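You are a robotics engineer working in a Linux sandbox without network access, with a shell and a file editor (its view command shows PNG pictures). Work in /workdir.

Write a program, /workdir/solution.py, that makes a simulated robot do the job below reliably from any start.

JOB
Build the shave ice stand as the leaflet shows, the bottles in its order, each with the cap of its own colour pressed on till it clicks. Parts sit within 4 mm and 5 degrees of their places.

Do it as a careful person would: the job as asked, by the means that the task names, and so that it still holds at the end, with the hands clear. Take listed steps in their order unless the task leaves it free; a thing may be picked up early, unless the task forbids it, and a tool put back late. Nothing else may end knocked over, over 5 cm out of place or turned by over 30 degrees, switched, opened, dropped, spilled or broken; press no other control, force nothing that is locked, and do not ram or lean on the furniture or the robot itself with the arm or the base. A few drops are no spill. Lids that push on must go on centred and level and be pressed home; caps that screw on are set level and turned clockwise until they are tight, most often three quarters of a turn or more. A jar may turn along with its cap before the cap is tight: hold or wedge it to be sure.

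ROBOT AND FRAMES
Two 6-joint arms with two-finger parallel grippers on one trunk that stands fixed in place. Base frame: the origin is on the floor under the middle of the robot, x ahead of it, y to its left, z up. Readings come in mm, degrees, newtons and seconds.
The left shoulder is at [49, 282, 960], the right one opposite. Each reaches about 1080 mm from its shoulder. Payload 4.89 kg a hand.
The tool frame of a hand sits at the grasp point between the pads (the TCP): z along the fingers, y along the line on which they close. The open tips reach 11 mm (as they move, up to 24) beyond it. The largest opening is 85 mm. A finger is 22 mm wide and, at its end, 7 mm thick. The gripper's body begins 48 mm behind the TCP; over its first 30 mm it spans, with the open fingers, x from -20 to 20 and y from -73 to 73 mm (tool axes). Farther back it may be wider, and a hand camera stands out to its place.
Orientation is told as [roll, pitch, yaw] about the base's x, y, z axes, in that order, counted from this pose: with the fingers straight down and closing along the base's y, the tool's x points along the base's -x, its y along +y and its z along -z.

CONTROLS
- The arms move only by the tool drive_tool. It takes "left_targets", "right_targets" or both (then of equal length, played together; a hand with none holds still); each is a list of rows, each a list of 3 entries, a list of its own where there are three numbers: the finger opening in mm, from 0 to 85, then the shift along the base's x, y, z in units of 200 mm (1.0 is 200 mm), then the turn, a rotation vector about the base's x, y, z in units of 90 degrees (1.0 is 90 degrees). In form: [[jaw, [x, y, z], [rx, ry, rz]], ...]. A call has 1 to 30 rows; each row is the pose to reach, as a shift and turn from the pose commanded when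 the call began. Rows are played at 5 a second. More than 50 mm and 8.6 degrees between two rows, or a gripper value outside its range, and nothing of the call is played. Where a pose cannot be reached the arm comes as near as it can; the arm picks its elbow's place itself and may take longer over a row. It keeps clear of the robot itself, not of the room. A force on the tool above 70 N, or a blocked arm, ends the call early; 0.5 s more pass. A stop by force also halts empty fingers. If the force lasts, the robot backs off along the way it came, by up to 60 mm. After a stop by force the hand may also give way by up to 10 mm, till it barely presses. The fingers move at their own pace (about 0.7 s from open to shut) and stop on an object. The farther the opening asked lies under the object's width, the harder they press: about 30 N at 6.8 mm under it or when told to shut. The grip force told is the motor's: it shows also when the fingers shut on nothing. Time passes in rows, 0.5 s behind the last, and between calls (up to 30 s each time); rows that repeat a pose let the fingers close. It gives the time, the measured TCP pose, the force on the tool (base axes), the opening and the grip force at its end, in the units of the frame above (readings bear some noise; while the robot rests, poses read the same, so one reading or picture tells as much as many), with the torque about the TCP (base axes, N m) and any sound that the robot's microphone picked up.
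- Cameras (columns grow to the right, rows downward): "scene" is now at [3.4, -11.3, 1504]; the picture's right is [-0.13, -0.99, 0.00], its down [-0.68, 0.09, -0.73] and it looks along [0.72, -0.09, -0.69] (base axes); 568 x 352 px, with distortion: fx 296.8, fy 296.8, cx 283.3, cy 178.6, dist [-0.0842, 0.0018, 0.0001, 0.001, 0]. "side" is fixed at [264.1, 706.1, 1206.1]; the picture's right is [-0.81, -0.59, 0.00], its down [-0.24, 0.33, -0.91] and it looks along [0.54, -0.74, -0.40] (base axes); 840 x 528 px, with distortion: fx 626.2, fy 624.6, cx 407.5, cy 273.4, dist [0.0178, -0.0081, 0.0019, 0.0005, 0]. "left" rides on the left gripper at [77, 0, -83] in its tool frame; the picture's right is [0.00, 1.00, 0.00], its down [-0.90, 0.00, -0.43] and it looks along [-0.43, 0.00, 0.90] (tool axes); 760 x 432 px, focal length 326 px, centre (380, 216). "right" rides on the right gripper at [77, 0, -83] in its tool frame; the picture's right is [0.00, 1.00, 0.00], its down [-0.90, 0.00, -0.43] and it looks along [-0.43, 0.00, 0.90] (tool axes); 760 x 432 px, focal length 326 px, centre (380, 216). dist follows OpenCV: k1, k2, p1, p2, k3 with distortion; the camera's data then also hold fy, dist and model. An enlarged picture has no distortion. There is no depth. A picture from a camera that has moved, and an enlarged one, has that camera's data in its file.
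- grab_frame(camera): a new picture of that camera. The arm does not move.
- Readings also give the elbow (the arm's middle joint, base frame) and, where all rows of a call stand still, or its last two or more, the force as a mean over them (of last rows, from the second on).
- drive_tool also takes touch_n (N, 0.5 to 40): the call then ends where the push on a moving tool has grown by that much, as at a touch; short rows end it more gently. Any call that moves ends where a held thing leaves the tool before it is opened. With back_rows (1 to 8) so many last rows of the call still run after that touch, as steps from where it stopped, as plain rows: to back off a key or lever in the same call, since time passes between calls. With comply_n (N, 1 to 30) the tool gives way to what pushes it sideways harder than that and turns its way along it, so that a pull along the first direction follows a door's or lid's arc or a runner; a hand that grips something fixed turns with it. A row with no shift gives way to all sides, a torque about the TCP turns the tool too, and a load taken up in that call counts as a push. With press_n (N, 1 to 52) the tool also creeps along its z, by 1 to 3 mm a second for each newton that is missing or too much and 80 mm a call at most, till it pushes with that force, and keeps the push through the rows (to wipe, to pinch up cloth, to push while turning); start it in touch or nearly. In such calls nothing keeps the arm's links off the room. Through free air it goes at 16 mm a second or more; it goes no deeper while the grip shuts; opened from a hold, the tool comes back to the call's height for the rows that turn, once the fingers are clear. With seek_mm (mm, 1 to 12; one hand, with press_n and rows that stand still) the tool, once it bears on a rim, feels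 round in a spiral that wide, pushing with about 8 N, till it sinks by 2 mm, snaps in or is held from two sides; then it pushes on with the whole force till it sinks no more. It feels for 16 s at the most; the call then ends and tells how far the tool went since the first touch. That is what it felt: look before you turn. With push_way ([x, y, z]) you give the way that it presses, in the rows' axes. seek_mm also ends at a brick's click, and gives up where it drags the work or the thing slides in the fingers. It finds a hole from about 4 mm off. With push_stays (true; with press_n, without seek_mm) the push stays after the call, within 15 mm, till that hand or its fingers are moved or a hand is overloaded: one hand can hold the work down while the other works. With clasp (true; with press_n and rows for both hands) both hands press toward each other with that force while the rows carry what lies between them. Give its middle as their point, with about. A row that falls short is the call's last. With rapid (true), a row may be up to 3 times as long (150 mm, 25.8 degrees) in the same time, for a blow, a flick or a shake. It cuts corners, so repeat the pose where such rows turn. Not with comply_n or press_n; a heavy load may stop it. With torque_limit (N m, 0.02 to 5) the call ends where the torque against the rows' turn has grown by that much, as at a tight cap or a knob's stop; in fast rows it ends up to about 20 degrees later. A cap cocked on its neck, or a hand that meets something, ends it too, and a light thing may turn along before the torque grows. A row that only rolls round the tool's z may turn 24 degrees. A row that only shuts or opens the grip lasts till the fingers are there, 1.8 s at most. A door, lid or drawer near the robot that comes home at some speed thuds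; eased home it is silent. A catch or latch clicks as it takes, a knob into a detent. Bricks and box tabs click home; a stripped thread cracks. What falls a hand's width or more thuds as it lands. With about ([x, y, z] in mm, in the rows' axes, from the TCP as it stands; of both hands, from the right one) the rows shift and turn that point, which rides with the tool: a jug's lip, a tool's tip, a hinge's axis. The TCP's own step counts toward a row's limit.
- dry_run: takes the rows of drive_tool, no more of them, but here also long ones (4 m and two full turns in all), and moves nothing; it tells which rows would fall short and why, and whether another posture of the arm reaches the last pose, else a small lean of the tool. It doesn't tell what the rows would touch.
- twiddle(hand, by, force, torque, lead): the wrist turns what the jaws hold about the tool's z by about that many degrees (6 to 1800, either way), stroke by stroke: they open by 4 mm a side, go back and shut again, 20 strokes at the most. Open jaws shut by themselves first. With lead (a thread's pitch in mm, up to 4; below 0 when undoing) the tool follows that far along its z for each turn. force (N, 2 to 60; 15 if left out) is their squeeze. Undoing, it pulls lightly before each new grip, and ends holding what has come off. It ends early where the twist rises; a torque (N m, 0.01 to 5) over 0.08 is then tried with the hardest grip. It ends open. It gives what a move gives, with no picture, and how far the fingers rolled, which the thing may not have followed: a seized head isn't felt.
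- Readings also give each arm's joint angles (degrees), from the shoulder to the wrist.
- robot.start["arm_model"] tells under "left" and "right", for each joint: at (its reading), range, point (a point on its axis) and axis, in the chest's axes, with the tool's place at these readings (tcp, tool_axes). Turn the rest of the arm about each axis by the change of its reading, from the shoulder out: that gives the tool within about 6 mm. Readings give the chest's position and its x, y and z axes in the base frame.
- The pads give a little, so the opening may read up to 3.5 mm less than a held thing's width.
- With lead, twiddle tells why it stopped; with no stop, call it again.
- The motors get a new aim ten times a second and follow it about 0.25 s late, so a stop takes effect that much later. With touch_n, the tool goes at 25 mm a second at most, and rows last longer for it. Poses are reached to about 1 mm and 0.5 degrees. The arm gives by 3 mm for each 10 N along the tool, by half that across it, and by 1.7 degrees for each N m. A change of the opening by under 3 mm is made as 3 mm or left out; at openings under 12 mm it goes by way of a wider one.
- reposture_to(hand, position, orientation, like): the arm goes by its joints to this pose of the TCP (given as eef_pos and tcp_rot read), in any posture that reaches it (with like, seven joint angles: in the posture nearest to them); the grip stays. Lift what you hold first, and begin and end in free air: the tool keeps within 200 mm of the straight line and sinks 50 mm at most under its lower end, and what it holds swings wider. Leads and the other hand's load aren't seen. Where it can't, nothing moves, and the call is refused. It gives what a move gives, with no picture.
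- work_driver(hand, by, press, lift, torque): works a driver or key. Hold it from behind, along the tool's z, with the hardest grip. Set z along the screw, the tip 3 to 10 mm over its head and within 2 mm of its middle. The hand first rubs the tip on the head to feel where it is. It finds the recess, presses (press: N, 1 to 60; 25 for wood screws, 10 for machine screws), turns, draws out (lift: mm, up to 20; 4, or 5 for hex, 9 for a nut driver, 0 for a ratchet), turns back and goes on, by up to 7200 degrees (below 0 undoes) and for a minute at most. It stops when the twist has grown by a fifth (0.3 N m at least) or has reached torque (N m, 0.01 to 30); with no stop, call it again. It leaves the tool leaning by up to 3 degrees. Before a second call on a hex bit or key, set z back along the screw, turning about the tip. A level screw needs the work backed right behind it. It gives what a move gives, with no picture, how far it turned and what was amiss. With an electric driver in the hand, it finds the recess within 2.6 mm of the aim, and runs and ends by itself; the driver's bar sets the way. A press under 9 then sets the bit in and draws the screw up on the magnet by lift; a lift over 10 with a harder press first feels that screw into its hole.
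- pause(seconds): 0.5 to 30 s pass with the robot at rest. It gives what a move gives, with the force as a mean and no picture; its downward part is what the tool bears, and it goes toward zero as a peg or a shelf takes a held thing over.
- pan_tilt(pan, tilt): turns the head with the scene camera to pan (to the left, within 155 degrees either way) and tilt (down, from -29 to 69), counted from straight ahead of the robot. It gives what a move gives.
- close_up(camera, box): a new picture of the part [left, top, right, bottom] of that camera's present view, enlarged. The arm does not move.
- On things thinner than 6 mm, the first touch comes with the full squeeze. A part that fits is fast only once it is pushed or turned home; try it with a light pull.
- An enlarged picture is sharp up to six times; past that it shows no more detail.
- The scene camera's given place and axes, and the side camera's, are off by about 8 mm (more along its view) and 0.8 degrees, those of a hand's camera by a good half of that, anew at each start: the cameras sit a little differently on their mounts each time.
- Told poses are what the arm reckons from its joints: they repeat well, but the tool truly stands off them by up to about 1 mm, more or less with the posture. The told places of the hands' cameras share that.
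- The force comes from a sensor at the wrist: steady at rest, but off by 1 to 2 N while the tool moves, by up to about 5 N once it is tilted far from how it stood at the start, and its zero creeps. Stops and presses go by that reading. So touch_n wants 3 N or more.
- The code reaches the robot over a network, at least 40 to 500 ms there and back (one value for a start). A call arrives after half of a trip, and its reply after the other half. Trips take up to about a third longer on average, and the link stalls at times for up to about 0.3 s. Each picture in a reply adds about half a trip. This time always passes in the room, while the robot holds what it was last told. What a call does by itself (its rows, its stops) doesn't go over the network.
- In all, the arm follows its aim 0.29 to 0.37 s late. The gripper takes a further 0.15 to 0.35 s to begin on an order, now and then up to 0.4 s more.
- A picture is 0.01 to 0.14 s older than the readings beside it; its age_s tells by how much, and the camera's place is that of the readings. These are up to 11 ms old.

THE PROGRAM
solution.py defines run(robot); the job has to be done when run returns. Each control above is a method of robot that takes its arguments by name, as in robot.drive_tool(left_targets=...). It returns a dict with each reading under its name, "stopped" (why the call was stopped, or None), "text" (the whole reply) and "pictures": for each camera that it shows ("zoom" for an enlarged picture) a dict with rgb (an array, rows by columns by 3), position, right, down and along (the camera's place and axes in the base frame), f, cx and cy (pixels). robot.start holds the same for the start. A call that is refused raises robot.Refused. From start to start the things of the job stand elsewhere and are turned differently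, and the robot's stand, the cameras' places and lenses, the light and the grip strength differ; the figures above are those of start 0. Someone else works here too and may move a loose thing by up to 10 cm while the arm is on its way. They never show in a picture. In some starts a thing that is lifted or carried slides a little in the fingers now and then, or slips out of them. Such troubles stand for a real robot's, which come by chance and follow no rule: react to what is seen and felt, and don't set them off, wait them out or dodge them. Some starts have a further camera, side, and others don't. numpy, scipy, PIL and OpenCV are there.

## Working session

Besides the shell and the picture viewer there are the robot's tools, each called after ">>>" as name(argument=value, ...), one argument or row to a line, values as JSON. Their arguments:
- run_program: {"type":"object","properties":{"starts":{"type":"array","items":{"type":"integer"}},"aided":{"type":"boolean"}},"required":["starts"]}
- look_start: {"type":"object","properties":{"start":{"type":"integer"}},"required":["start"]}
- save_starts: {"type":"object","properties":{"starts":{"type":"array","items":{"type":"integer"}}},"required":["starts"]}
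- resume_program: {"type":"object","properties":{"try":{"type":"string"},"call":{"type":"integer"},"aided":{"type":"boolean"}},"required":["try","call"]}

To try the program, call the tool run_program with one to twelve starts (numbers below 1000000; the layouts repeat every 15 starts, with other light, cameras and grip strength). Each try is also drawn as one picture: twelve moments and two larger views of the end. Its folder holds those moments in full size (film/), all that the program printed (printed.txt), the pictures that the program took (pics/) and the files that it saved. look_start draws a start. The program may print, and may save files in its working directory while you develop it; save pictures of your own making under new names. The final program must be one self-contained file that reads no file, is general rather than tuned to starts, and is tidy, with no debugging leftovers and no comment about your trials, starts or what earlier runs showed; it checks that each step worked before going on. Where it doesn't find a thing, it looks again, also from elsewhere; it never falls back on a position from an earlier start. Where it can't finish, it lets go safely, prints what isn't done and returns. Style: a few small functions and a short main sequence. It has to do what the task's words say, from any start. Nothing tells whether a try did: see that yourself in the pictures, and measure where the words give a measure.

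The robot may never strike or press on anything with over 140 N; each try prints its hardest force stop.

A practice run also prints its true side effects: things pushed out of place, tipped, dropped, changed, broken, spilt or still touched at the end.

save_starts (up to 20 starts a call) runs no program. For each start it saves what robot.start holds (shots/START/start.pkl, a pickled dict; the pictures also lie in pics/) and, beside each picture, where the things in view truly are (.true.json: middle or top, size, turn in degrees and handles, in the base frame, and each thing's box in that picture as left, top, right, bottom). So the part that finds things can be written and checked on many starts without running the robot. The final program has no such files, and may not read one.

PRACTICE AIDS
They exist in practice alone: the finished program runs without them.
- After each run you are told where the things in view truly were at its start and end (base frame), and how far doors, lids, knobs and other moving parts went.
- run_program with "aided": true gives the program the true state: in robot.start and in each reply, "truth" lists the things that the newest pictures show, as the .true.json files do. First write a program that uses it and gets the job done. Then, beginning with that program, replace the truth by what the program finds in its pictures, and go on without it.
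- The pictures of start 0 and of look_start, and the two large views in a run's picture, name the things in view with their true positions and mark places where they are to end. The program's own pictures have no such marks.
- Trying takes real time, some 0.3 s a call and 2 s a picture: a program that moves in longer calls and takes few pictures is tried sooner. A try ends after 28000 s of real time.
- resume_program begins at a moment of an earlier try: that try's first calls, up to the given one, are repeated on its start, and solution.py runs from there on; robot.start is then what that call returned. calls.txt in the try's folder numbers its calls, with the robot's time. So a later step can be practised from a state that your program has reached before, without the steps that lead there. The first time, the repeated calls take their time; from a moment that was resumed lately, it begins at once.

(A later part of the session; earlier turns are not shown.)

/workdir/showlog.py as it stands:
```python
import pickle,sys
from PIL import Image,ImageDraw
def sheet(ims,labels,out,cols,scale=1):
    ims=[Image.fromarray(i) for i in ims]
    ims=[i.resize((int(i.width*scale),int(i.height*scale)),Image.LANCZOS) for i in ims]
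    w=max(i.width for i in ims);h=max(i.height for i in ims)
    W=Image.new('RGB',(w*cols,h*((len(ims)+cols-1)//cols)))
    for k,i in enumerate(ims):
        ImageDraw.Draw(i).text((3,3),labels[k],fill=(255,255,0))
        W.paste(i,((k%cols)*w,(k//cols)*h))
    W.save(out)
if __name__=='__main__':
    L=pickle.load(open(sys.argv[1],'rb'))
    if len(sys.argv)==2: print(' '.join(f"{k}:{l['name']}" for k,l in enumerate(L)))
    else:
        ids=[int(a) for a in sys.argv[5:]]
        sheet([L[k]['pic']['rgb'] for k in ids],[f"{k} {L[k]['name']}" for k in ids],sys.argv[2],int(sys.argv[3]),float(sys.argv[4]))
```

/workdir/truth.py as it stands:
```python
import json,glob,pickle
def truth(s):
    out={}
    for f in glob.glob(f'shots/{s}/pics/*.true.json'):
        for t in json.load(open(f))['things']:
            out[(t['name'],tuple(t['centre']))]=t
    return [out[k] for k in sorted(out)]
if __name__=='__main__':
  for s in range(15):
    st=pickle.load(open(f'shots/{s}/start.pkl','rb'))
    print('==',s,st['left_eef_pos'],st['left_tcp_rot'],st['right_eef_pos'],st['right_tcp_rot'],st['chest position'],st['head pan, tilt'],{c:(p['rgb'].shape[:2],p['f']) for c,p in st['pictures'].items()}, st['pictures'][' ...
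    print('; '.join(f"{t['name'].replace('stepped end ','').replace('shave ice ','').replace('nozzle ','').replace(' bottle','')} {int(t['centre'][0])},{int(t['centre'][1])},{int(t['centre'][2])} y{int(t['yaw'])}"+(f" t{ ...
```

```bash
cd /workdir && cat src/e_plan.py src/f_robot.py
```

```text
# ---------------------------------------------------------------- grips

PLAY = 12.0     # the fingers open this much wider than the part
HOVER = 95.0    # they start and end their straight way this far from it
LOOSE = 6.0     # from this cost on, a grip lets the part turn and is good only for bringing it nearer
ENTRY = {BLOCK: 7.5, BOTTLE_RAIL: 14.6, CUP_RAIL: 14.6, BOTTLE: 54, CAP: CAP_DEPTH, CUP: 29, SIGN: 10}


def slanted_cap_pinch(angle):
    """A level pinch of a lying cap that is not square to it."""
    axis = CAP.rests[0][:3, :3].T @ turn(Z, angle)[:3, 0]
    spans = (CAP.corners - 9 * Z) @ axis
    return 9 * Z + axis * (spans.max() + spans.min()) / 2, axis, round(np.ptp(spans)), LOOSE + abs(angle) / 15, (8, 5)


PINCHES = {  # a point between the pads, the closing axis, the width, the cost, how far the tips pass the point
    BLOCK: [((0, 17, 32), X, 18, 0, (14, 7)), ((0, 35, 35), Y, 66, 1.5, (9, 4))],
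    BOTTLE_RAIL: [((x, 0, 5), Y, 54, abs(x) / 30, (3, 0.5, -2)) for x in (-60, -30, 0, 30, 60)],
    CUP_RAIL: [((x, 0, 5), Y, 54, abs(x) / 30, (3, 0.5, -2)) for x in (-60, -30, 0, 30, 60)],
    BOTTLE: [((0, 0, 73), X, 38, 0, (11,)), ((0, 0, 105), X, 19, 0.8, (6,))],
    CAP: [((0, 0, 9), X, 26, 0, (7, 4))] + [slanted_cap_pinch(angle) for angle in (-80, -60, -40, -20, 20, 40, 60, 80)],
    CUP: [((0, 0, 57), X, 57.5, 0, (13, 8))],
    SIGN: [((x, 0, 171), Y, 7.4, abs(x) / 30, (12,)) for x in (-30, 0, 30)] + [((0, 0, z), X, 11.8, 2, (9, 4, 0)) for z in (70, 105, 124)]}


@dataclass(eq=False)
class Grip:
    pose: np.ndarray    # the tool in the part's frame
    width: float
    cost: float

    @property
    def opening(self):
        return min(self.width + PLAY, 85)


@lru_cache(maxsize=None)
def grips(kind):
    """All ways to hold a kind of part in which the open hand is clear of it."""
    found = []
    for point, axis, width, cost, depths in PINCHES[kind]:
        down = unit(np.cross(axis, np.cross(axis, Z)))
        for angle, side, depth in itertools.product(range(0, 190 if kind.spins > 2 and cost < LOOSE else 360, 10), (1, -1), depths):
            y, z = side * axis, turn(axis, angle)[:3, :3] @ down
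            grip = Grip(frame(np.cross(y, z), y, z, point + z * (depth - fingertips(width))), width, cost + (depths[0] - depth) / 10)
            balls = hand_balls(round(grip.opening))
            if np.all(kind.distance(moved(grip.pose, balls[:, :3])) > balls[:, 3] + 1):
                found.append(grip)
    return found


def spins(kind):
    return turn(Z, np.arange(kind.spins) * 360 / kind.spins)


def nearest_spin(kind, goal, pose):
    """The goal, turned about its upright as the part's symmetry allows, so that it is nearest to the pose."""
    relative, period = goal[:3, :3].T @ pose[:3, :3], 360 / kind.spins if kind.spins <= 2 else 0.01
    angle = np.degrees(np.arctan2(relative[1, 0] - relative[0, 1], relative[0, 0] + relative[1, 1]))
    return goal @ turn(Z, period * round(angle / period))


# ---------------------------------------------------------------- keeping clear

def gaps(centres, radii, obstacles, most=30.0):
    """The least gap of each set of balls to the table and the obstacles."""
    gap = np.minimum(centres[..., 2] - TABLE - radii + 1, most)
    radii = np.broadcast_to(radii, gap.shape)
    for part in obstacles:
        box = moved(part.pose, part.kind.corners)
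        near = centres[..., 2] - radii < box[:, 2].max() + most
        near[near] = (abs(centres[near] - (box.max(0) + box.min(0)) / 2) - radii[near, None] < np.ptp(box, axis=0) / 2 + most).all(1)
        gap[near] = np.minimum(gap[near], part.distance(centres[near]) - radii[near])
    return gap.min(-1)


def clearance(hand, joints, jaw, obstacles, held=None):
    """The least gap in each posture, with a margin that grows with the size of a link; -1 if out of reach."""
    result, reached = np.full(len(joints), -1.0), np.isfinite(joints[:, 0])
    if reached.any():
        load = np.zeros((0, 4)) if held is None else level(moved(held.pose, held.kind.cloud), 0)
        centres, radii = robot_balls(hand, joints[reached], jaw, load)
        lens = moved(forward(hand, joints[reached])[0], np.array([[82, 0, -95]]))
        own = (norm(centres[:, :27] - lens, axis=-1) - radii[:27] - 25).min(1)
        result[reached] = np.where(own > 0, gaps(centres, radii * 1.12, obstacles), -1)
    return result


def line(start, end, count):
    offset, rotation = difference(start, end)
    return np.array([stepped(start, offset * share, rotation * share) for share in np.linspace(0, 1, count + 1)[1:]])


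def way_in(hand, tool, jaw, obstacles):
    """The offset from which the open hand comes straight to this pose, or None."""
    for way in unit(np.array([Z - tool[:3, 2], Z, -tool[:3, 2]])):
        if clearance(hand, inverse(hand, line(tool, shift(way * HOVER) @ tool, 10)), jaw, obstacles).min() > 1.5:
            return way * HOVER
    return None


def route(hand, start, end, jaw, obstacles, held=None, margin=20.0):
    """Postures between which the arm can swing clear of everything, from one tool pose to another."""
    rises = [shift(Z * rise - unit(pose[:3, 3] - shoulder(hand)) * (1, 1, 0) * back) @ pose
             for pose in (start, end) for rise, back in ((35, 0), (80, 0), (140, 0), (60, 70), (140, 90), (220, 120))]
    ends = np.array([inverse(hand, pose, slack=6) for pose in (start, end)])
    high = [np.r_[posture[0], 15, 85, 115, 90, roll] for posture in ends for roll in ends[:, 5]]
    nodes = np.vstack([ends, inverse(hand, np.array(rises)), high])
    room = clearance(hand, nodes, jaw, obstacles, held)
    lengths = np.nan_to_num(norm((nodes[:, None] - nodes) * [1.5, 1.5, 1, 0.5, 0.5, 0.2], axis=-1) + 4)
    lengths[2:][room[2:] < 3] = 0
    checked = set()
    while True:
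        before = dijkstra(lengths, indices=0, return_predecessors=True)[1]
        if before[1] < 0 or np.isnan(ends).any():
            return route(hand, start, end, jaw, obstacles, held, margin / 2) if margin > 6 else None
        path = [1]
        while path[0]:
            path.insert(0, before[path[0]])
        for a, b in zip(path, path[1:]):
            if (a, b) not in checked:
                checked.add((a, b))
                shares = np.linspace(0, 1, int(lengths[a, b] / 1.5) + 4)
                needed = np.minimum(margin, np.minimum(room[a] + shares * 40, room[b] + (1 - shares) * 40) - 1)
                if np.any(clearance(hand, nodes[a] + np.outer(shares, nodes[b] - nodes[a]), jaw, obstacles, held) < needed):
                    lengths[a, b] = 0
                    break
        else:
            return nodes[path]


# ---------------------------------------------------------------- choosing a move

@dataclass(eq=False)
class Station:
    """A pose of a part, with the best tool pose and its cost for each hand and each grip."""
    pose: np.ndarray
    tools: np.ndarray
    costs: np.ndarray
    is_seat: bool = False


def station(kind, pose, obstacles, is_seat=False):
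    choices = grips(kind)
    loose = np.array([grip.cost >= LOOSE for grip in choices])
    tools = pose @ spins(kind)[:, None] @ np.array([grip.pose for grip in choices])
    tools[:, loose] = nearest_spin(kind, pose, heading_of(pose) @ kind.rests[0]) @ np.array([grip.pose for grip in choices])[loose]
    allowed = (tools[..., 2, 2] < 0.05) & (~loose | (np.arange(kind.spins) == 0)[:, None] & (abs(pose[2, 2]) < 0.9))
    openings, costs = np.array([grip.opening for grip in choices]), np.full((2,) + allowed.shape, np.inf)
    for h, hand in enumerate(SIDE):
        joints = inverse(hand, tools)
        reached = allowed & np.isfinite(joints[..., 0] + inverse(hand, shift(Z * (25 + is_seat * ENTRY[kind])) @ tools)[..., 0])
        for opening in set(openings):
            some = reached & (openings == opening)
            sunk = shift(Z * (fingertips(opening - PLAY) - fingertips(opening)))
            gap, bend = clearance(hand, inverse(hand, tools[some] @ sunk), opening, obstacles), joints[some][:, 2]
            strain = (angle_between(tools[some][:, :3, 2], -Z) / 55) ** 2 + 3 * tools[some][:, 2, 1] ** 2 + (18 / bend) ** 2
            costs[h][some] = np.where(gap > 1.8, strain + 2 / np.maximum(gap, 1) + (joints[some][:, 5] / 190) ** 4, np.inf)
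    best = costs.argmin(1)
    return Station(pose, tools[best, np.arange(len(choices))], costs.min(1), is_seat)


def heading_of(pose):
    """The turn about the vertical that gives a lying part its direction."""
    return turn(Z, np.degrees(np.arctan2(pose[0, 2], -pose[1, 2])))


@dataclass(eq=False)
class Move:
    """One pick and place: the tool poses at both ends and the offsets from which the open hand comes to them."""
    hand: str
    grip: Grip
    pick: np.ndarray
    place: np.ndarray
    approach: np.ndarray
    retreat: np.ndarray
    is_seat: bool
    cost: float

    @property
    def goal(self):
        return self.place @ inv(self.grip.pose)


def best_move(kind, start, end, obstacles, hands=tuple(SIDE)):
    """The cheapest move between two stations for which all the ways are free, or None."""
    choices = grips(kind)
    costs = start.costs + end.costs + [grip.cost for grip in choices]
    for h, g in np.transpose(np.unravel_index(np.argsort(costs, axis=None)[:12], costs.shape)):
        hand, grip, pick, place = list(SIDE)[h], choices[g], start.tools[h, g], end.tools[h, g]
        if not np.isfinite(costs[h, g]) or hand not in hands:
            continue
        ways = [way_in(hand, tool, grip.opening, obstacles + [Part(kind, pose=at.pose)]) for tool, at in ((pick, start), (place, end))]
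        lifted = [shift(Z * rise) @ tool for tool, rise in ((pick, 25), (place, 15 + end.is_seat * ENTRY[kind]))]
        if all(way is not None for way in ways) and route(hand, *lifted, grip.width, obstacles, Part(kind, pose=inv(grip.pose))) is not None:
            return Move(hand, grip, pick, place, *ways, end.is_seat, costs[h, g])
    return None


def free_spots(kind, ground, obstacles, shun=None):
    """The roomiest place on either side of the known ground, within easy reach; none near the one to shun."""
    grid = np.array([(x, y, TABLE + 8) for x in range(500, 1000, 15) for y in range(-700, 700, 15)], float)
    grid = grid[[cv2.pointPolygonTest(ground, tuple(point[:2]), True) > 25 for point in grid]]
    room = np.min([part.distance(grid) for part in obstacles], axis=0)
    room -= norm(kind.corners[:, :2], axis=1).max()
    merit = np.minimum(room, 80) - abs(grid[:, 0] - 720) / 6 - 1000 * (room < 12)
    if shun is not None:
        merit -= np.maximum(300 - norm(grid - shun, axis=1), 0)
    picks = [np.argmax(merit - abs(grid[:, 1] - y) / 5) for y in (-350, 0, 300)]
    return [grid[k] * (1, 1, 0) + Z * TABLE for k in sorted(set(picks)) if room[k] >= 12]


def stopovers(kind, rests, ground, obstacles, shun=None):
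    """Stations on the table where a part can be put down to be taken anew."""
    for spot, rest in itertools.product(free_spots(kind, ground, obstacles, shun), rests):
        for angle in range(0, 360 // (kind.spins if abs(rest[2, 2]) > 0.99 else 1), 30):
            yield station(kind, shift(spot) @ turn(Z, angle) @ rest, obstacles)


def next_move(part, ground, obstacles, shun=None):
    """The move to the part's seat; where no grip suits both ends, to the best stopover. None if it is hemmed in.

    With a place to shun, the part is only taken away from there.
    """
    kind = part.kind
    here = station(kind, part.pose, obstacles)
    if not np.isfinite(here.costs).any():
        return None
    own = np.array([grip.cost for grip in grips(kind)])
    leg = lambda a, b: np.min(a.costs + b.costs + own)
    onward = lambda stop: 5 / (1 + np.isfinite(stop.costs).mean())
    if shun is None:
        seat = station(kind, part.host.pose @ part.seat, obstacles, is_seat=True)
        direct = best_move(kind, here, seat, obstacles)
        if direct or not np.isfinite(seat.costs).any():
            return direct
        onward = lambda stop, ease=onward: min(leg(stop, seat), 20 + ease(stop))
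    for rests in (kind.rests, kind.falls[:1]):
        for stop in sorted(stopovers(kind, rests, ground, obstacles, shun), key=lambda stop: leg(here, stop) + onward(stop))[:6]:
            move = best_move(kind, here, stop, obstacles)
            if move:
                return move
    return None


def in_the_way(move, things):
    """Those of the things that the open hand would meet at either end of a move."""
    tools = np.vstack([line(shift(way) @ tool, tool, 8) for tool, way in ((move.pick, move.approach), (move.place, move.retreat))])
    postures = inverse(move.hand, tools[:16 if move.is_seat else 8])
    room = lambda obstacles: clearance(move.hand, postures, move.grip.opening, obstacles)
    return [thing for thing in things if np.any(room([thing]) < np.minimum(room([]), 4))]


# ---------------------------------------------------------------- driving an arm

def tool_pose(hand, place, heading=0, tilt=0, spin=0):
    """A pose given for the left hand, mirrored if it is for the right."""
    side = SIDE[hand]
    return shift(np.multiply(place, (1, side, 1))) @ turn(Z, side * heading) @ turn(Y, -tilt) @ turn(Z, side * spin) @ FINGERS_DOWN


class Arm:
    def __init__(self, robot, hand):
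        self.robot, self.hand, self.reading = robot, hand, robot.start
        self.jaw, self.camera, self.clicked = 85.0, Camera(), False
        self.held = None    # the part in the hand, with its pose in the tool frame

    def read(self, name):
        return self.reading[f"{self.hand}_{name}"]

    @property
    def pose(self):
        rotation = Rotation.from_euler("xyz", self.read("tcp_rot"), degrees=True)
        return shift(self.read("eef_pos")) @ turn(rotation.as_rotvec(degrees=True)) @ FINGERS_DOWN

    def above(self, tool):
        return self.pose[2, 3] - tool[2, 3]

    def look(self):
        data = self.robot.grab_frame(camera=self.hand)["pictures"][self.hand]
        keep(data, self)  #DEV
        return Picture(data, self.camera, self.pose, self.read("width"))

    def play(self, poses, **options):
        """Drives through the poses. Returns why the robot stopped, if it did."""
        start = self.pose
        for rows in np.array_split(poses, len(poses) // 29 + 1):
            targets = [[float(self.jaw), (offset / 200).tolist(), (rotation / 90).tolist()]
                       for offset, rotation in (difference(start, pose) for pose in rows)]
            try:
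                self.reading, start = self.robot.drive_tool(**{f"{self.hand}_targets": targets}, **options), rows[-1]
            except self.robot.Refused as refusal:
                raise Setback(f"a move was refused: {refusal}")
            trace(self, options)  #DEV
            self.clicked |= bool(re.search(r"heard:.*(snap|click)", self.reading["text"]))
            if self.held and (self.read("width") < self.jaw + 1 or "left the tool" in str(self.reading["stopped"])):
                self.held = None
                raise Setback("it slipped out of the fingers")
            if self.reading["stopped"]:
                return self.reading["stopped"]
        return None

    def glide(self, *targets, step=25.0, **options):
        """Goes straight to each target in turn."""
        poses = [self.pose]
        for target in targets:
            offset, rotation = difference(poses[-1], target)
            poses += list(line(poses[-1], target, int(max(norm(offset) / step, norm(rotation) / 5)) + 1))
        return self.play(poses[1:] + poses[-1:], **options)

    def swing(self, postures):
        """Follows a route of postures, starting and ending gently."""
        joints = np.vstack([np.linspace(a, b, 80) for a, b in zip(postures, postures[1:])])
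        poses = forward(self.hand, joints)[0]
        turns = Rotation.from_matrix(poses[1:, :3, :3] @ poses[:-1, :3, :3].transpose(0, 2, 1)).magnitude()
        effort = np.r_[0, np.cumsum(np.maximum(norm(np.diff(poses[:, :3, 3], axis=0), axis=1) / 40, np.degrees(turns) / 7.5))]
        count = int(effort[-1] * (1.2 if self.held else 1)) + 4
        speeds = np.minimum(np.minimum(np.arange(1, count + 1), np.arange(count, 0, -1)), 3)
        marks = np.r_[np.cumsum(speeds) / speeds.sum(), 1] * effort[-1]
        return self.play(forward(self.hand, np.transpose([np.interp(marks, effort, column) for column in joints.T]))[0])

    def set_jaw(self, opening):
        self.jaw = float(np.clip(opening, 0, 85))
        self.play([self.pose])

    def press(self, force, **options):
        self.play([self.pose] * 14, press_n=force, push_way=[0, 0, -1], **options)

    def let_go(self, opening, retreat):
        self.held = None
        self.set_jaw(opening)
        self.glide(shift(retreat * 0.1) @ self.pose, shift(retreat) @ self.pose, step=15)
```

```bash
cd /workdir && cat src/g_world.py
```

```text
# ---------------------------------------------------------------- knowing what is where

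PARKED = (400, 560, 1100)
LOOKOUTS = [((620, 330, 1110), 0, 10), ((760, 420, 1060), 0, 0, -70), ((840, 330, 1040), 0, 8),
            ((760, 60, 1040), -25, 20), ((760, -20, 1020), -25, 5, 95)]
MORE_LOOKOUTS = [((600, 100, 1000), -20, 25), ((780, 560, 1040), 10, 10, 60), ((930, 420, 1020), 0, 25, 120),
                 ((940, 130, 1040), -20, 25, -110), ((860, 40, 1060), -25, 15, 150)]
STAND_DOUBT = doubt((1.5, 1.5, 0.15), (0.02, 0.02, 0.08))
SEATED_DOUBT = doubt((0.15, 0.15, 0.05), (0.05, 0.05, 0.05))
UNSEATED_DOUBT = doubt((0.6, 0.6, 2), (1.5, 1.5, 1.5))
DOUBTFUL = 0.35


class Job:
    def __init__(self, robot):
        self.arms = {hand: Arm(robot, hand) for hand in SIDE}
        self.base, self.leaflet, self.sign = Part(BASE, "teal"), Part(LEAFLET, "printed"), Part(SIGN, "brown")
        self.bottle_rail, self.cup_rail = Part(BOTTLE_RAIL, "tan"), Part(CUP_RAIL, "brown")
        self.bottles, self.caps = ([Part(kind, colour) for colour in FLAVOURS] for kind in (BOTTLE, CAP))
        self.cups, self.blocks = [Part(CUP, "pink") for _ in range(3)], [Part(BLOCK, "white") for _ in range(2)]
        self.things = [self.base, self.bottle_rail, self.cup_rail, self.leaflet, self.sign,
                       *self.bottles, *self.cups, *self.blocks, *self.caps]
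        self.steps = [self.blocks, [self.cup_rail], [self.bottle_rail], self.bottles, self.caps, self.cups, [self.sign]]
        self.parts = [part for step in self.steps for part in step]
        self.ground = None    # the outline of the table as far as things have been seen on it
        self.shaken = False    # whether things may have moved unseen

    def known(self, but=None):
        return [thing for thing in self.things if thing.pose is not None and thing is not but]

    def seated(self):
        return [part for part in self.parts if part.done]

    def loose(self):
        return [part for part in self.parts if part.pose is not None and not part.done]


def swing_to(job, arm, target):
    postures = route(arm.hand, arm.pose, target, max(arm.jaw, arm.read("width")), job.known(), arm.held)
    if postures is None:
        raise Setback("no free way")
    stopped = arm.swing(postures)
    if stopped or norm(arm.pose[:3, 3] - target[:3, 3]) > 8:
        raise Setback(f"stopped on the way: {stopped}")


def park(job, but=None):
    for arm in job.arms.values():
        rest = tool_pose(arm.hand, PARKED)
        if arm is not but and norm(arm.pose[:3, 3] - rest[:3, 3]) > 20:
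            swing_to(job, arm, rest)


def travel(job, arm, target):
    """Takes the hand, and what it holds, to a pose by a free way. The other arm gets out of the way first."""
    park(job, but=arm)
    swing_to(job, arm, target)


def tour(job, lookouts):
    pictures = []
    for arm in sorted(job.arms.values(), key=lambda arm: -arm.pose[0, 3]):
        for k, lookout in enumerate(lookouts):
            travel(job, arm, tool_pose(arm.hand, *lookout))
            if k == 0:
                arm.set_jaw(85)
            pictures.append(arm.look())
    return pictures


def calibrate(job, pictures):
    """Finds the base and the rails, and from them how the cameras sit on the hands."""
    for reaches in ((16, 12, 8, 5, 3), (4, 2.5, 1.5, 1, 1)):
        marks = [mark.at(find(mark, pictures, [])[1]) for mark in (job.base, job.bottle_rail, job.cup_rail)]
        marks = [mark for mark in marks if mark.pose is not None]
        fit({**dict.fromkeys(marks, ON_A_SURFACE), **{arm.camera: ON_A_MOUNT for arm in job.arms.values()}}, pictures, marks, reaches)
    note("cameras", [np.r_[difference(np.eye(4), arm.camera.pose)] for arm in job.arms.values()])  #DEV


def seat_of(part, near):
    return nearest_spin(part.kind, part.host.pose @ part.seat, near)


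def sits(part, pose, within=3.2):
    """Whether this pose is the part's seat."""
    if part.host is None or part.host.pose is None:
        return False
    seat = seat_of(part, pose)
    return norm(moved(pose, part.kind.middle) - moved(seat, part.kind.middle)) < within and norm(difference(seat, pose)[1]) < 1.3 * within


def settle(job):
    """Puts the stand level on the table again and each seated part within the play of its seat."""
    ahead = unit(job.base.pose[:3, 0] * (1, 1, 0))
    job.base.pose = frame(ahead, np.cross(Z, ahead), Z, [*job.base.pose[:2, 3], TABLE])
    for part in job.seated():
        seat = seat_of(part, part.pose)
        offset = (part.middle - moved(seat, part.kind.middle)) * (1, 1, 0)
        part.pose = shift(unit(offset) * min(norm(offset), 0.3 if part.kind is CAP else 1.2)) @ seat


def track_stand(job, pictures, scenery):
    fit({job.base: STAND_DOUBT, **dict.fromkeys(job.seated(), SEATED_DOUBT)}, pictures, scenery, (5, 3, 1.5, 1))
    settle(job)


def refined(job, part, pictures, freedom):
    """The belief in a part's pose, and that pose, once it is fitted to the pictures."""
    probe = part.at(part.pose)
    fit({probe: freedom}, pictures, job.known(part), (5, 3, 1.5, 1))
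    return belief(probe, pictures, job.known(part)), probe.pose


def relocate(job, thing, pose):
    """Gives a thing a new pose, or none. What sits in the base goes along with it."""
    for part in job.seated() if thing is job.base else ():
        part.pose = pose @ inv(thing.pose) @ part.pose
    thing.pose = pose
    thing.done = pose is not None and sits(thing, pose) and (thing.done or thing.kind is not CAP)


def update(job, pictures):
    """Checks each thing against the pictures and searches them for those that are not where they were."""
    if job.base.pose is not None:
        track_stand(job, pictures, job.known())
    suspects = [thing for thing in job.things if thing.pose is None]
    for thing in job.known(job.leaflet):
        if not (thing.kind is BLOCK and job.cup_rail.done):
            in_seat = sits(thing, thing.pose, within=8)
            sure, pose = refined(job, thing, pictures, UNSEATED_DOUBT if in_seat else ON_A_SURFACE)
            note("  check", thing, round(sure, 2), (moved(pose, thing.kind.middle) - thing.middle).round(1), difference(nearest_spin(thing.kind, thing.pose, pose), pose)[1].round(1), thing.done)  #DEV
            if sure > (DOUBTFUL if in_seat else SURE):
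                relocate(job, thing, pose)
            else:
                suspects.append(thing)
                thing.pose = thing.pose if thing.done or thing is job.base else None
    for thing in sorted(suspects, key=job.things.index):
        sure, pose = find(thing, pictures, [] if thing is job.base else job.known(thing), thorough=True)
        if sure < SURE and thing.host and thing.host.pose is not None:
            sure, pose = best_fit(thing, [thing.host.pose @ thing.seat], pictures, job.known(thing), UNSEATED_DOUBT)
        if sure > SURE:
            relocate(job, thing, pose)
        note("  search", thing, round(sure, 2), None if pose is None else (moved(pose, thing.kind.middle).round(), pose[:3, 2].round(1)), thing.done)  #DEV
    if job.base.pose is not None:
        settle(job)
    for picture in pictures: show(picture, job.known())  #DEV


def review(job, pictures=None):
    """Looks the whole table over, and from further places if a thing is missing. Returns the pictures."""
    pictures = pictures or tour(job, LOOKOUTS)
    update(job, pictures)
    if len(job.known()) < len(job.things):
        pictures += tour(job, MORE_LOOKOUTS)
        update(job, pictures)
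    return pictures


def read_order(job, pictures):
    """The bottles' colours from left to right, as the leaflet's view from above shows them."""
    dots = moved(job.leaflet.pose, LEAFLET_DOTS[:, None] + level(oval(3, 3, count=8), 0)[:, (0, 2, 1)])
    votes = np.array([[tints_at(dot, colour, pictures, job.known()).sum() for colour in FLAVOURS] for dot in dots])
    note("votes", votes.round().astype(int).tolist())  #DEV
    places, order = linear_sum_assignment(-votes)
    if np.sum(votes[places, order] > 4) < 4:
        raise Setback("the leaflet can't be read")
    return order


def assign_seats(job, order):
    seats = [(job.cup_rail, job.base, (0, SOCKET_Y - PEG_Y, PLATE_TOP + LOW_STEP)),
             (job.bottle_rail, job.base, (0, SOCKET_Y + PEG_Y, PLATE_TOP + HIGH_STEP)), (job.sign, job.base, (0, SIGN_Y, PLATE_TOP))]
    seats += [(block, job.base, (x, SOCKET_Y, PLATE_TOP)) for block, x in zip(job.blocks, (-SOCKET_X, SOCKET_X))]
    seats += [(job.bottles[k], job.bottle_rail, ((place - 2) * BOTTLE_PITCH, 0, -HIGH_STEP)) for place, k in enumerate(order)]
    seats += [(cap, bottle, Z * (NECK_TOP - CAP_DEPTH)) for cap, bottle in zip(job.caps, job.bottles)]
    seats += [(cup, job.cup_rail, ((place - 1) * CUP_PITCH, 0, -LOW_STEP)) for place, cup in enumerate(job.cups)]
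    for part, host, offset in seats:
        part.host, part.seat = host, shift(offset)


def survey(job):
    """Finds all things, reads the leaflet and gives each part its seat."""
    pictures = tour(job, LOOKOUTS)
    calibrate(job, pictures)
    pictures = review(job, pictures)
    if job.base.pose is None or job.leaflet.pose is None:
        raise Setback("the base or the leaflet was not found")
    assign_seats(job, read_order(job, pictures))
    job.ground = cv2.convexHull(np.float32([thing.middle[:2] for thing in job.known()]))
```

```bash
cd /workdir && cat src/h_job.py src/y_dev.py; cat lib.py
```

```text
# ---------------------------------------------------------------- picking and placing

NOZZLE_GAP, CAP_SHOULDER = 13.0, 16.9
MOST_MOVES = 90


def confirm(job, part, pictures):
    """Fits a loose part to a close picture, or finds it there anew. Returns whether it was where it was thought."""
    sure, pose = refined(job, part, pictures, ON_A_SURFACE)
    pose = nearest_spin(part.kind, pose, part.pose)
    note("confirm", round(sure, 2), np.r_[difference(part.pose, pose)].round(1))  #DEV
    if sure < SURE:
        rival = find(part, pictures, job.known(part))
        note("  rival", round(rival[0], 2))  #DEV
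        if rival[0] > max(SURE, sure + 0.1):
            sure, pose = rival
    stayed = sure > DOUBTFUL and norm(np.r_[difference(part.pose, pose)] * [1, 1, 1, 0.6, 0.6, 0.6]) < 6
    part.pose = pose if sure > DOUBTFUL else None
    return stayed


def check_surroundings(job, part, pictures):
    """Makes sure that the part and its neighbours are where the plan took them to be."""
    for other in job.loose():
        if other is not part and norm(other.middle - part.middle) < 260:
            tints = skin_tints(other, pictures, job.known())
            if len(tints) > 20 and tints.mean() < 0.1 and edge_share(other, pictures, job.known()) < 0.4:
                note("gone?", other, len(tints), tints.mean())  #DEV
                job.shaken = True
    stayed = confirm(job, part, pictures)
    show(pictures[0], job.known())  #DEV
    if job.shaken or not stayed:
        job.shaken |= part.pose is None
        raise Setback("things are not where they were")


def reach_for(job, part, move):
    """Brings the open fingers round the part. Returns the tool pose there."""
    arm, planned = job.arms[move.hand], part.pose
    arm.jaw = move.grip.opening
    travel(job, arm, shift(move.approach) @ move.pick)
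    check_surroundings(job, part, [arm.look()])
    tool = part.pose @ inv(planned) @ move.pick
    arm.glide(shift(move.approach) @ tool, tool, step=8, touch_n=6)
    job.shaken = True
    if norm(arm.pose[:3, 3] - tool[:3, 3]) > 3.5:
        arm.glide(shift(move.approach) @ arm.pose)
        raise Setback("the hand met something")
    return tool


def pick_up(job, part, move):
    arm, grip = job.arms[move.hand], move.grip
    tool = reach_for(job, part, move)
    arm.set_jaw(12 if grip.cost >= LOOSE else grip.width - (4 if part.kind is CUP else 8))
    if arm.read("width") < arm.jaw + 1 or arm.read("width") > grip.width + 4:
        arm.let_go(grip.opening, move.approach)
        raise Setback("the grip missed")
    arm.held, part.pose = part.at(inv(grip.pose)), None
    rises = shift(np.outer([28, 45, 70], Z)) @ tool
    free = clearance(move.hand, inverse(move.hand, rises), grip.width, job.known(), arm.held) > 1.5
    arm.glide(rises[free.argmax()], step=10)


def measure_in_hand(job, arm, pictures):
    """Sees how the part now lies in the fingers; it may have slid or turned between the pads."""
    tool, best = arm.pose, (0.25, arm.held.pose)
    was = arm.held.pose  #DEV
    slides = [np.eye(4)] + [shift(10 * way) for way in (Z, X, -X, -Z)] + list(turn(Y, [-12, 12, -25, 25]))
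    for k, slide in enumerate(slides):
        carried = arm.held.at(tool @ slide @ arm.held.pose)
        fit({carried: doubt((3, 0.5, 0.3), (0.3, 4, 0.3), tool @ turn(Y, -38))}, pictures, job.known(), (6, 4, 2, 1, 0.7))
        best = max(best, (edge_share(carried, pictures, job.known()) - 0.1 * (k > 0), inv(tool) @ carried.pose), key=lambda match: match[0])
        if best[0] > 0.7:
            break
    arm.held.pose = nearest_spin(arm.held.kind, best[1], arm.held.pose)
    note("in hand", k, round(best[0], 2), np.r_[difference(was, arm.held.pose)].round(1))  #DEV
    return arm.held.at(tool @ arm.held.pose)


def aim(job, part, move):
    """The tool pose that puts the held part where the move is to end, from one picture of both."""
    arm = job.arms[move.hand]
    if move.grip.cost >= LOOSE:
        return move.place
    pictures = [arm.look()]
    carried = measure_in_hand(job, arm, pictures)
    goal = nearest_spin(part.kind, move.goal, carried.pose)
    if move.is_seat:
        was = part.host.pose  #DEV
        track_stand(job, pictures, job.known() + [carried])
        note("host", round(belief(part.host, pictures, job.known() + [carried]), 2), len(skin_tints(part.host, pictures, job.known() + [carried])), np.r_[difference(was, part.host.pose)].round(1))  #DEV
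        goal = seat_of(part, carried.pose)
    show(pictures[0], job.known() + [carried])  #DEV
    tool = goal @ inv(arm.held.pose)
    postures = inverse(arm.hand, line(arm.pose, tool, 6), slack=4)
    if clearance(arm.hand, postures, move.grip.width + 2, job.known()).min() < -0.5:
        raise Setback("it has slid too far in the fingers")
    return tool


def lower(arm, tool, entry):
    """Lowers the held part till it touches. Returns how far short of the tool pose that was."""
    if arm.above(tool) > entry + 4:
        arm.glide(shift(Z * max(arm.above(tool), entry + 10)) @ tool, shift(Z * (entry + 5)) @ tool)
    if arm.above(tool) < 12 or not arm.glide(shift(Z * max(entry - 10, 0)) @ tool, step=2, touch_n=5):
        arm.glide(shift(-3 * Z) @ tool, step=3, touch_n=5)
    note("short by", (arm.pose[:3, 3] - tool[:3, 3]).round(1))  #DEV
    return arm.above(tool)


def insert(job, part, move):
    """Puts the held part into its seat. Where it catches on a rim, it feels for the way in."""
    arm, entry = job.arms[move.hand], ENTRY[part.kind]
    for _ in range(3):
        tool = aim(job, part, move)
        tool = spoil(tool, part)  #DEV
        if lower(arm, tool, entry) < (5 if part.kind is CAP else 2.5):
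            return
        if part.kind is not CUP:
            arm.press(12, seek_mm=4)
            note("felt", (arm.pose[:3, 3] - tool[:3, 3]).round(1))  #DEV
            if 2.5 < arm.above(tool) < entry - 4:
                arm.glide(shift(-Z * (arm.above(tool) + 3)) @ arm.pose, step=3, touch_n=8)
        if arm.clicked or arm.above(aim(job, part, move)) < (5 if part.kind is CAP else 2.5):
            return
        arm.glide(shift(Z * (entry + 15 - arm.above(tool))) @ arm.pose, step=8)
    raise Setback("it doesn't go in")


def press_cap(arm, forces):
    for force in forces:
        if not arm.clicked:
            arm.press(force)
    return arm.clicked


def press_cap_from_above(job, cap, move):
    """Presses a cap that sits on its bottle with the fingers on either side of its nozzle."""
    arm = job.arms[move.hand]
    ends = moved(move.place, np.array([(x, 0, fingertips(NOZZLE_GAP)) for x in (-11, 11)]))
    contact = ends[0] + (ends[1] - ends[0]) * np.clip(0.5 + (ends[0, 2] - ends[1, 2]), 0, 1)
    tool = shift(moved(cap.pose, Z * CAP_SHOULDER) - contact) @ move.place
    arm.jaw = NOZZLE_GAP
    travel(job, arm, shift(40 * Z) @ tool)
    lower(arm, tool, 0)
    press_cap(arm, (35, 52))
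    arm.glide(shift(40 * Z) @ tool, shift(move.retreat) @ tool, step=15)


def put_down(job, part, move):
    arm = job.arms[move.hand]
    travel(job, arm, shift(Z * (ENTRY[part.kind] * move.is_seat + 15)) @ move.place)
    arm.clicked = False
    if move.is_seat:
        insert(job, part, move)
    else:
        lower(arm, aim(job, part, move), 0)
    pose = arm.pose @ arm.held.pose
    if move.is_seat and part.kind is CAP:
        press_cap(arm, (30, 45))
    arm.let_go(move.grip.opening, move.retreat)
    part.pose = seat_of(part, pose) if move.is_seat else nearest_spin(part.kind, move.goal, pose)
    pictures = [arm.look()]
    if move.is_seat:
        track_stand(job, pictures, job.known())
        sure, pose = refined(job, part, pictures, UNSEATED_DOUBT)
        note("after", round(sure, 2), (moved(pose, part.kind.middle) - moved(seat_of(part, pose), part.kind.middle)).round(1), difference(seat_of(part, pose), pose)[1].round(1), "clicked" * arm.clicked)  #DEV
        job.shaken = not (sure > DOUBTFUL and sits(part, pose, within=4))
        part.done = arm.clicked if part.kind is CAP else not job.shaken
        part.pose = part.pose if job.shaken else pose
        settle(job)
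    else:
        confirm(job, part, pictures)
        job.shaken = part.pose is None
    show(pictures[0], job.known())  #DEV


def free_hand(job, move):
    """After a setback, puts what the hand still holds back where it came from, and draws the hand back."""
    arm = job.arms[move.hand]
    with suppress(Setback):
        if arm.held:
            arm.glide(shift(20 * Z) @ arm.pose, step=10)
            travel(job, arm, shift(30 * Z) @ move.pick)
    with suppress(Setback):
        if arm.held:
            arm.glide(shift(Z * (TABLE - arm.pose[2, 3])) @ arm.pose, step=4, touch_n=4)
    if arm.jaw < move.grip.opening:
        arm.let_go(move.grip.opening, 70 * Z)


# ---------------------------------------------------------------- the job

def choose(job, parts):
    """The nearest of the parts that can be moved on, with its move; else a thing that is in the way of one."""
    parts = sorted((part for part in parts if part.pose is not None), key=lambda part: part.middle[0])
    for part in parts:
        move = next_move(part, job.ground, job.known(part))
        if move:
            return part, move
    for part in parts:
        others = [other for other in job.loose() if other is not part]
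        wanted = next_move(part, job.ground, [thing for thing in job.known(part) if thing not in others])
        for other in in_the_way(wanted, others) if wanted else ():
            move = next_move(other, job.ground, job.known(other), shun=part.middle)
            if move:
                return other, move
    return None, None


def carry_out(job, part, move):
    note("==", part, move.hand, move.grip.width, round(move.grip.cost, 1), "seat" if move.is_seat else "stop", angle_between(move.pick[:3, 2], -Z).round(), angle_between(move.place[:3, 2], -Z).round())  #DEV
    try:
        if part.kind is CAP and sits(part, part.pose, within=5):
            press_cap_from_above(job, part, move)
            part.done = True
        else:
            pick_up(job, part, move)
            put_down(job, part, move)
    except Setback as setback:
        print(f"{part}: {setback}")
        note("!!", setback)  #DEV
        free_hand(job, move)


def build(job):
    """Works through the leaflet's steps, and ends once a look at the whole table shows nothing left to do."""
    just_looked, idle = True, 0
    for _ in range(MOST_MOVES):
        snapshot(job)  #DEV
        waiting = next((parts for step in job.steps if (parts := [part for part in step if not part.done])), [])
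        part, move = (None, None) if job.shaken else choose(job, waiting)
        if move:
            carry_out(job, part, move)
            just_looked, idle = False, 0
        elif just_looked and (not waiting or idle > 1):
            return
        else:
            with suppress(Setback):
                review(job)
            job.shaken, just_looked, idle = False, True, idle + 1


def run(robot):
    job = Job(robot)
    for _ in range(3):
        if resume(job): break  #DEV
        with suppress(Setback):
            survey(job)
            break
    if job.ground is not None:
        build(job)
    with suppress(Setback):
        park(job)
    missing = [str(part) for part in job.parts if not part.done]
    print("Not done: " + ", ".join(missing) if missing else "The stand is built.")


import pickle, time, os
LOG = open("notes.txt", "w", buffering=1)
COUNT = [0]
T0 = time.time()
RESUME = None
SPOIL = {}
EDIT = None
np.set_printoptions(precision=1, suppress=True, linewidth=200)


def note(*words):
    print(*words, file=LOG)


def trace(arm, options):
    COUNT[0] += 1
    r = arm.reading
    tail = [l for l in r["text"].split("\n") if not l.startswith(("left", "right", "chest", "head", "clock", "stopped in row"))]
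    stop = (r["stopped"] or "").replace("the force on the tool changed by as much as was asked", "TOUCH").split("; the commanded")[0]
    note(f"   {COUNT[0]} t={r['clock']:.0f}/{time.time() - T0:.0f} {arm.hand[0]} {arm.pose[:3, 3]} F{np.array(arm.read('contact_force'))} w{arm.read('width')}/{arm.jaw:.0f} g{arm.read('grasp_force'):.0f}", list(options.values()) or "", stop, " | ".join(tail))


def keep(data, arm):
    COUNT[0] += 1
    data["number"] = COUNT[0]
    LAST[id(data["rgb"])] = COUNT[0]
    pickle.dump(dict(pic={k: v for k, v in data.items() if k != "rgb"}, hand=arm.hand, tool=arm.pose, width=arm.read("width"), mount=arm.camera.pose, gains=arm.camera.gains,
                     held=arm.held and (arm.held.kind.name, arm.held.colour, arm.held.pose)), open(f"look{COUNT[0]:03d}.pkl", "wb"))


LAST = {}


def show(picture, parts):
    pickle.dump(([(p.kind.name, p.colour, p.pose, p.done) for p in parts], picture.camera.pose, picture.camera.gains), open(f"world{picture.number:03d}.pkl", "wb"))
    note("   pic", picture.number)


def snapshot(job):
    index = lambda thing: None if thing is None else job.things.index(thing)
    pickle.dump(dict(things=[(t.pose, index(t.host), t.seat, t.done) for t in job.things], ground=job.ground, shaken=job.shaken, count=COUNT[0],
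                     arms={h: (a.jaw, a.camera.pose, a.camera.gains) for h, a in job.arms.items()}), open(f"state{COUNT[0]:03d}.pkl", "wb"))


def resume(job):
    if not RESUME:
        return False
    state = pickle.loads(bytes.fromhex(RESUME))
    for t, (t.pose, host, t.seat, t.done) in zip(job.things, state["things"]):
        t.host = None if host is None else job.things[host]
    job.ground, job.shaken, COUNT[0] = state["ground"], state["shaken"], state["count"]
    for h, a in job.arms.items():
        a.jaw, a.camera.pose, a.camera.gains = state["arms"][h]
    if EDIT:
        EDIT(job)
    return True


def spoil(tool, part):
    offsets = SPOIL.get(part.kind.name)
    if offsets:
        note("spoiled by", offsets[0])
        return shift([*offsets.pop(0), 0]) @ tool
    return tool
import glob,pickle,time,sys
for f in sorted(glob.glob('/workdir/src/[a-x]_*.py')): exec(compile(open(f).read(),f,'exec'))
from showlog import sheet
from truth import truth
np.set_printoptions(precision=2,suppress=True,linewidth=200)
def load(s):
    L=pickle.load(open(glob.glob(f'/workdir/runs/00[56]_start{s+15}/log.pkl')[0],'rb'))
    cams={h:Camera() for h in SIDE}
    return [Picture(l['pic'],cams[l['hand']],l['tool'],l['width']) for l in L],cams
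def draw(pics,parts,out,cols=3,scale=.8,crop=None):
    ims=[]
    for p in pics:
        im=np.uint8(p.rgb);z=1
        if crop:
            c=p.project(crop[0]);w=crop[1]/p.grain(crop[0]);z=190/w
            im=cv2.warpAffine(im,np.c_[np.eye(2)*z,190-c*z],(380,380),flags=cv2.INTER_CUBIC)
        for part in parts:
            for q in p.project(p.outline(part,parts)[0]):
                if crop:q=(q-c)*z+190
                cv2.circle(im,tuple(np.int32(q*16)),12,(255,0,255) if part.colour not in('pink','red') else (0,255,0),-1,cv2.LINE_AA,4)
        ims.append(im)
    sheet(ims,[str(k) for k in range(len(ims))],out,cols,scale)
def yaw(T): return np.degrees(np.arctan2(T[1,0],T[0,0]))
def six(T): return np.r_[difference(np.eye(4),T)]
def calibrated(s):
    pics,cams=load(s);P,C=pickle.load(open(f'/workdir/v/cal{s}.pkl','rb'))
    for c,T in zip(cams.values(),C):c.pose=T
    return pics,cams,[Part(k,c,T) for (k,c),T in zip(((BASE,'teal'),(BOTTLE_RAIL,'tan'),(CUP_RAIL,'brown')),P)]
KINDS={k.name:k for k in (BASE,BLOCK,BOTTLE_RAIL,CUP_RAIL,BOTTLE,CAP,CUP,SIGN,LEAFLET)}
def world(s): return [Part(KINDS[n],c,T) for n,c,T in pickle.load(open(f'/workdir/v/world{s}.pkl','rb'))]
def note(*a): VERBOSE[0] and print(*a)
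VERBOSE=[1]
def show(*a): pass
class Dummy: start=None
def job_of(s):
    job=Job(Dummy());W=world(s)
    for t in job.things:
        w=[p for p in W if p.kind is t.kind and p.colour==t.colour][0];W.remove(w);t.pose=w.pose
    assign_seats(job,range(5));job.ground=cv2.convexHull(np.float32([t.middle[:2] for t in job.things]))
    return job
import json,os
from PIL import Image
def shot(run,n):
    """picture n of a run with the world as the program saw it"""
    d=f'/workdir/runs/{run}';L=pickle.load(open(f'{d}/look{n:03d}.pkl','rb'));parts=[];cam=Camera(L['mount'],L['gains'])
    if os.path.exists(f'{d}/world{n:03d}.pkl'):
        W,cam.pose,cam.gains=pickle.load(open(f'{d}/world{n:03d}.pkl','rb'));parts=[Part(KINDS[k],c,T) for k,c,T,_ in W]
    f=f"{d}/pics/{n-OFFSET[0]:03d}_{L['hand']}.png"
    pic=Picture({**L['pic'],'rgb':np.array(Image.open(f).convert('RGB'))},cam,L['tool'],L['width']);pic.held=L['held']
    return pic,parts
OFFSET=[0]
def state(run,n):
    job=Job(Dummy());S=pickle.load(open(f'/workdir/runs/{run}/state{n:03d}.pkl','rb'))
    for t,(t.pose,host,t.seat,t.done) in zip(job.things,S['things']): t.host=None if host is None else job.things[host]
    job.ground=S['ground'];return job
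```

```bash
cd /workdir && ls runs/ && ls runs/008_start0 | head -30; ls runs/008_start0/pics | head -50; ls runs/008_start0/pics | wc -l; head -50 runs/008_start0/calls.txt; cat t11.py t7.py see.py brief.sh
```

```text
002_start0
003_start1
003_start10
003_start11
003_start12
003_start2
003_start3
003_start4
003_start5
003_start6
003_start7
003_start8
003_start9
004_start0
005_start15
005_start16
005_start17
006_start18
006_start19
006_start20
006_start21
006_start22
006_start23
006_start24
006_start25
006_start26
006_start27
006_start28
006_start29
007_start0
007_start4
008_start0
008_start3
008_start4
008_start9
calls.txt
film
film.png
look004.pkl
look006.pkl
look008.pkl
look010.pkl
look012.pkl
look016.pkl
look018.pkl
look020.pkl
look022.pkl
look024.pkl
look026.pkl
look031.pkl
look036.pkl
look038.pkl
look043.pkl
look048.pkl
look050.pkl
look056.pkl
look061.pkl
look063.pkl
look067.pkl
look070.pkl
look072.pkl
look077.pkl
look083.pkl
look086.pkl
look091.pkl
000_left.json
000_left.png
000_right.json
000_right.png
000_scene.json
000_scene.png
000_side.json
000_side.png
005_left.json
005_left.png
008_left.json
008_left.png
010_left.json
010_left.png
013_left.json
013_left.png
016_left.json
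016_left.png
021_right.json
021_right.png
024_right.json
024_right.png
027_right.json
027_right.png
029_right.json
029_right.png
032_right.json
032_right.png
035_right.json
035_right.png
042_right.json
042_right.png
048_right.json
048_right.png
051_right.json
051_right.png
058_right.json
058_right.png
064_right.json
064_right.png
066_right.json
066_right.png
074_right.json
074_right.png
080_right.json
080_right.png
082_right.json
082_right.png
088_right.json
088_right.png
270
1 3.1 s drive_tool
2 5.5 s drive_tool
3 6.7 s drive_tool
4 7.2 s grab_frame
5 11.3 s drive_tool
6 11.7 s grab_frame
7 15.8 s drive_tool
8 16.2 s grab_frame
9 19.8 s drive_tool
10 20.2 s grab_frame
11 24.9 s drive_tool
12 25.4 s grab_frame
13 31.4 s drive_tool
14 35.1 s drive_tool
15 36.3 s drive_tool
16 36.7 s grab_frame
17 40.8 s drive_tool
18 41.2 s grab_frame
19 45.3 s drive_tool
20 45.7 s grab_frame
21 49.4 s drive_tool
22 49.8 s grab_frame
23 54.5 s drive_tool
24 55.0 s grab_frame
25 91.4 s drive_tool
26 91.9 s grab_frame
27 97.4 s drive_tool
28 99.1 s drive_tool
29 100.9 s drive_tool
30 106.1 s drive_tool
31 106.5 s grab_frame
32 108.5 s drive_tool
33 111.2 s drive_tool
34 112.8 s drive_tool
35 115.5 s drive_tool
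36 115.9 s grab_frame
37 120.3 s drive_tool
38 120.8 s grab_frame
39 126.3 s drive_tool
40 128.0 s drive_tool
41 129.8 s drive_tool
42 135.7 s drive_tool
43 136.1 s grab_frame
44 138.1 s drive_tool
45 140.8 s drive_tool
46 142.4 s drive_tool
47 145.1 s drive_tool
48 145.5 s grab_frame
49 150.9 s drive_tool
50 151.4 s grab_frame
from lib import *
for s in map(int,sys.argv[1:]):
    pics,cams=load(s);job=Job(Dummy())
    for h in SIDE: job.arms[h].camera=cams[h]
    t=time.time();calibrate(job,pics);print('cal',time.time()-t);update(job,pics);print('upd',time.time()-t);assign_seats(job,read_order(job,pics));update(job,pics);print(time.time()-t, yaw(job.sign.pose))
from lib import *
tilt=lambda T:int(round(angle_between(T[:3,2],-Z)))
def dry(job,tag):
    t=time.time();out=[]
    for n in range(45):
        waiting=next((parts for step in job.steps if (parts:=[p for p in step if not p.done])),[])
        if not waiting:break
        p,m=choose(job,waiting)
        if m is None:
            out.append(f'STUCK {[(str(p),p.middle[:2].round()) for p in waiting]}')
            for p in waiting:p.pose,p.done=p.host.pose@p.seat,True
            continue
        out.append(f"{'' if p in waiting else 'ASIDE '}{p.kind.name[:3]} {m.hand[0].upper()}{m.grip.width:.0f}:{tilt(m.pick)}>{tilt(m.place)}"+(f'c{m.grip.cost:.1f}' if m.grip.cost>1.4 else '')+('' if m.is_seat else '~'))
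        p.pose,p.done=m.goal,m.is_seat
    print(tag,round(time.time()-t),len(out),'|'.join(out),flush=True)
if __name__=='__main__':
    for s in map(int,sys.argv[1:]): dry(job_of(s),s)
from lib import *
# see.py cols scale run:n ...
ims=[];lab=[]
for a in sys.argv[3:]:
    if ':' in a: run,a=a.split(':')
    raw=a.endswith('r');pic,parts=shot(run,int(a.rstrip('r')));im=np.uint8(pic.rgb).copy()
    for part in [] if raw else parts:
        for q in pic.project(pic.outline(part,parts)[0]):cv2.circle(im,tuple(np.int32(q*16)),12,(255,0,255) if part.colour not in('pink','red') else (0,255,0),-1,cv2.LINE_AA,4)
    ims.append(im);lab.append(f'{run[4:]} {a}')
sheet(ims,lab,'v/a.png',int(sys.argv[1]),float(sys.argv[2]))
#!/bin/bash
# brief.sh run [pattern from]
awk "/${2:-.}/{f=1} f" runs/$1/notes.txt | grep -v -E '^   [0-9]|^  check|^votes|^cameras' | sed 's/^   pic /#/' | awk '/^==/{printf "\n"} /^  search/&&!g{next} /^==/{g=1} {printf "%s | ", $0}' | sed -E 's/ +/ /g; s/-?0\.( |\])/0\1/g; s/array//g; s/\[ /[/g; s/ \]/]/g' | cut -c1-${3:-600}; echo
```

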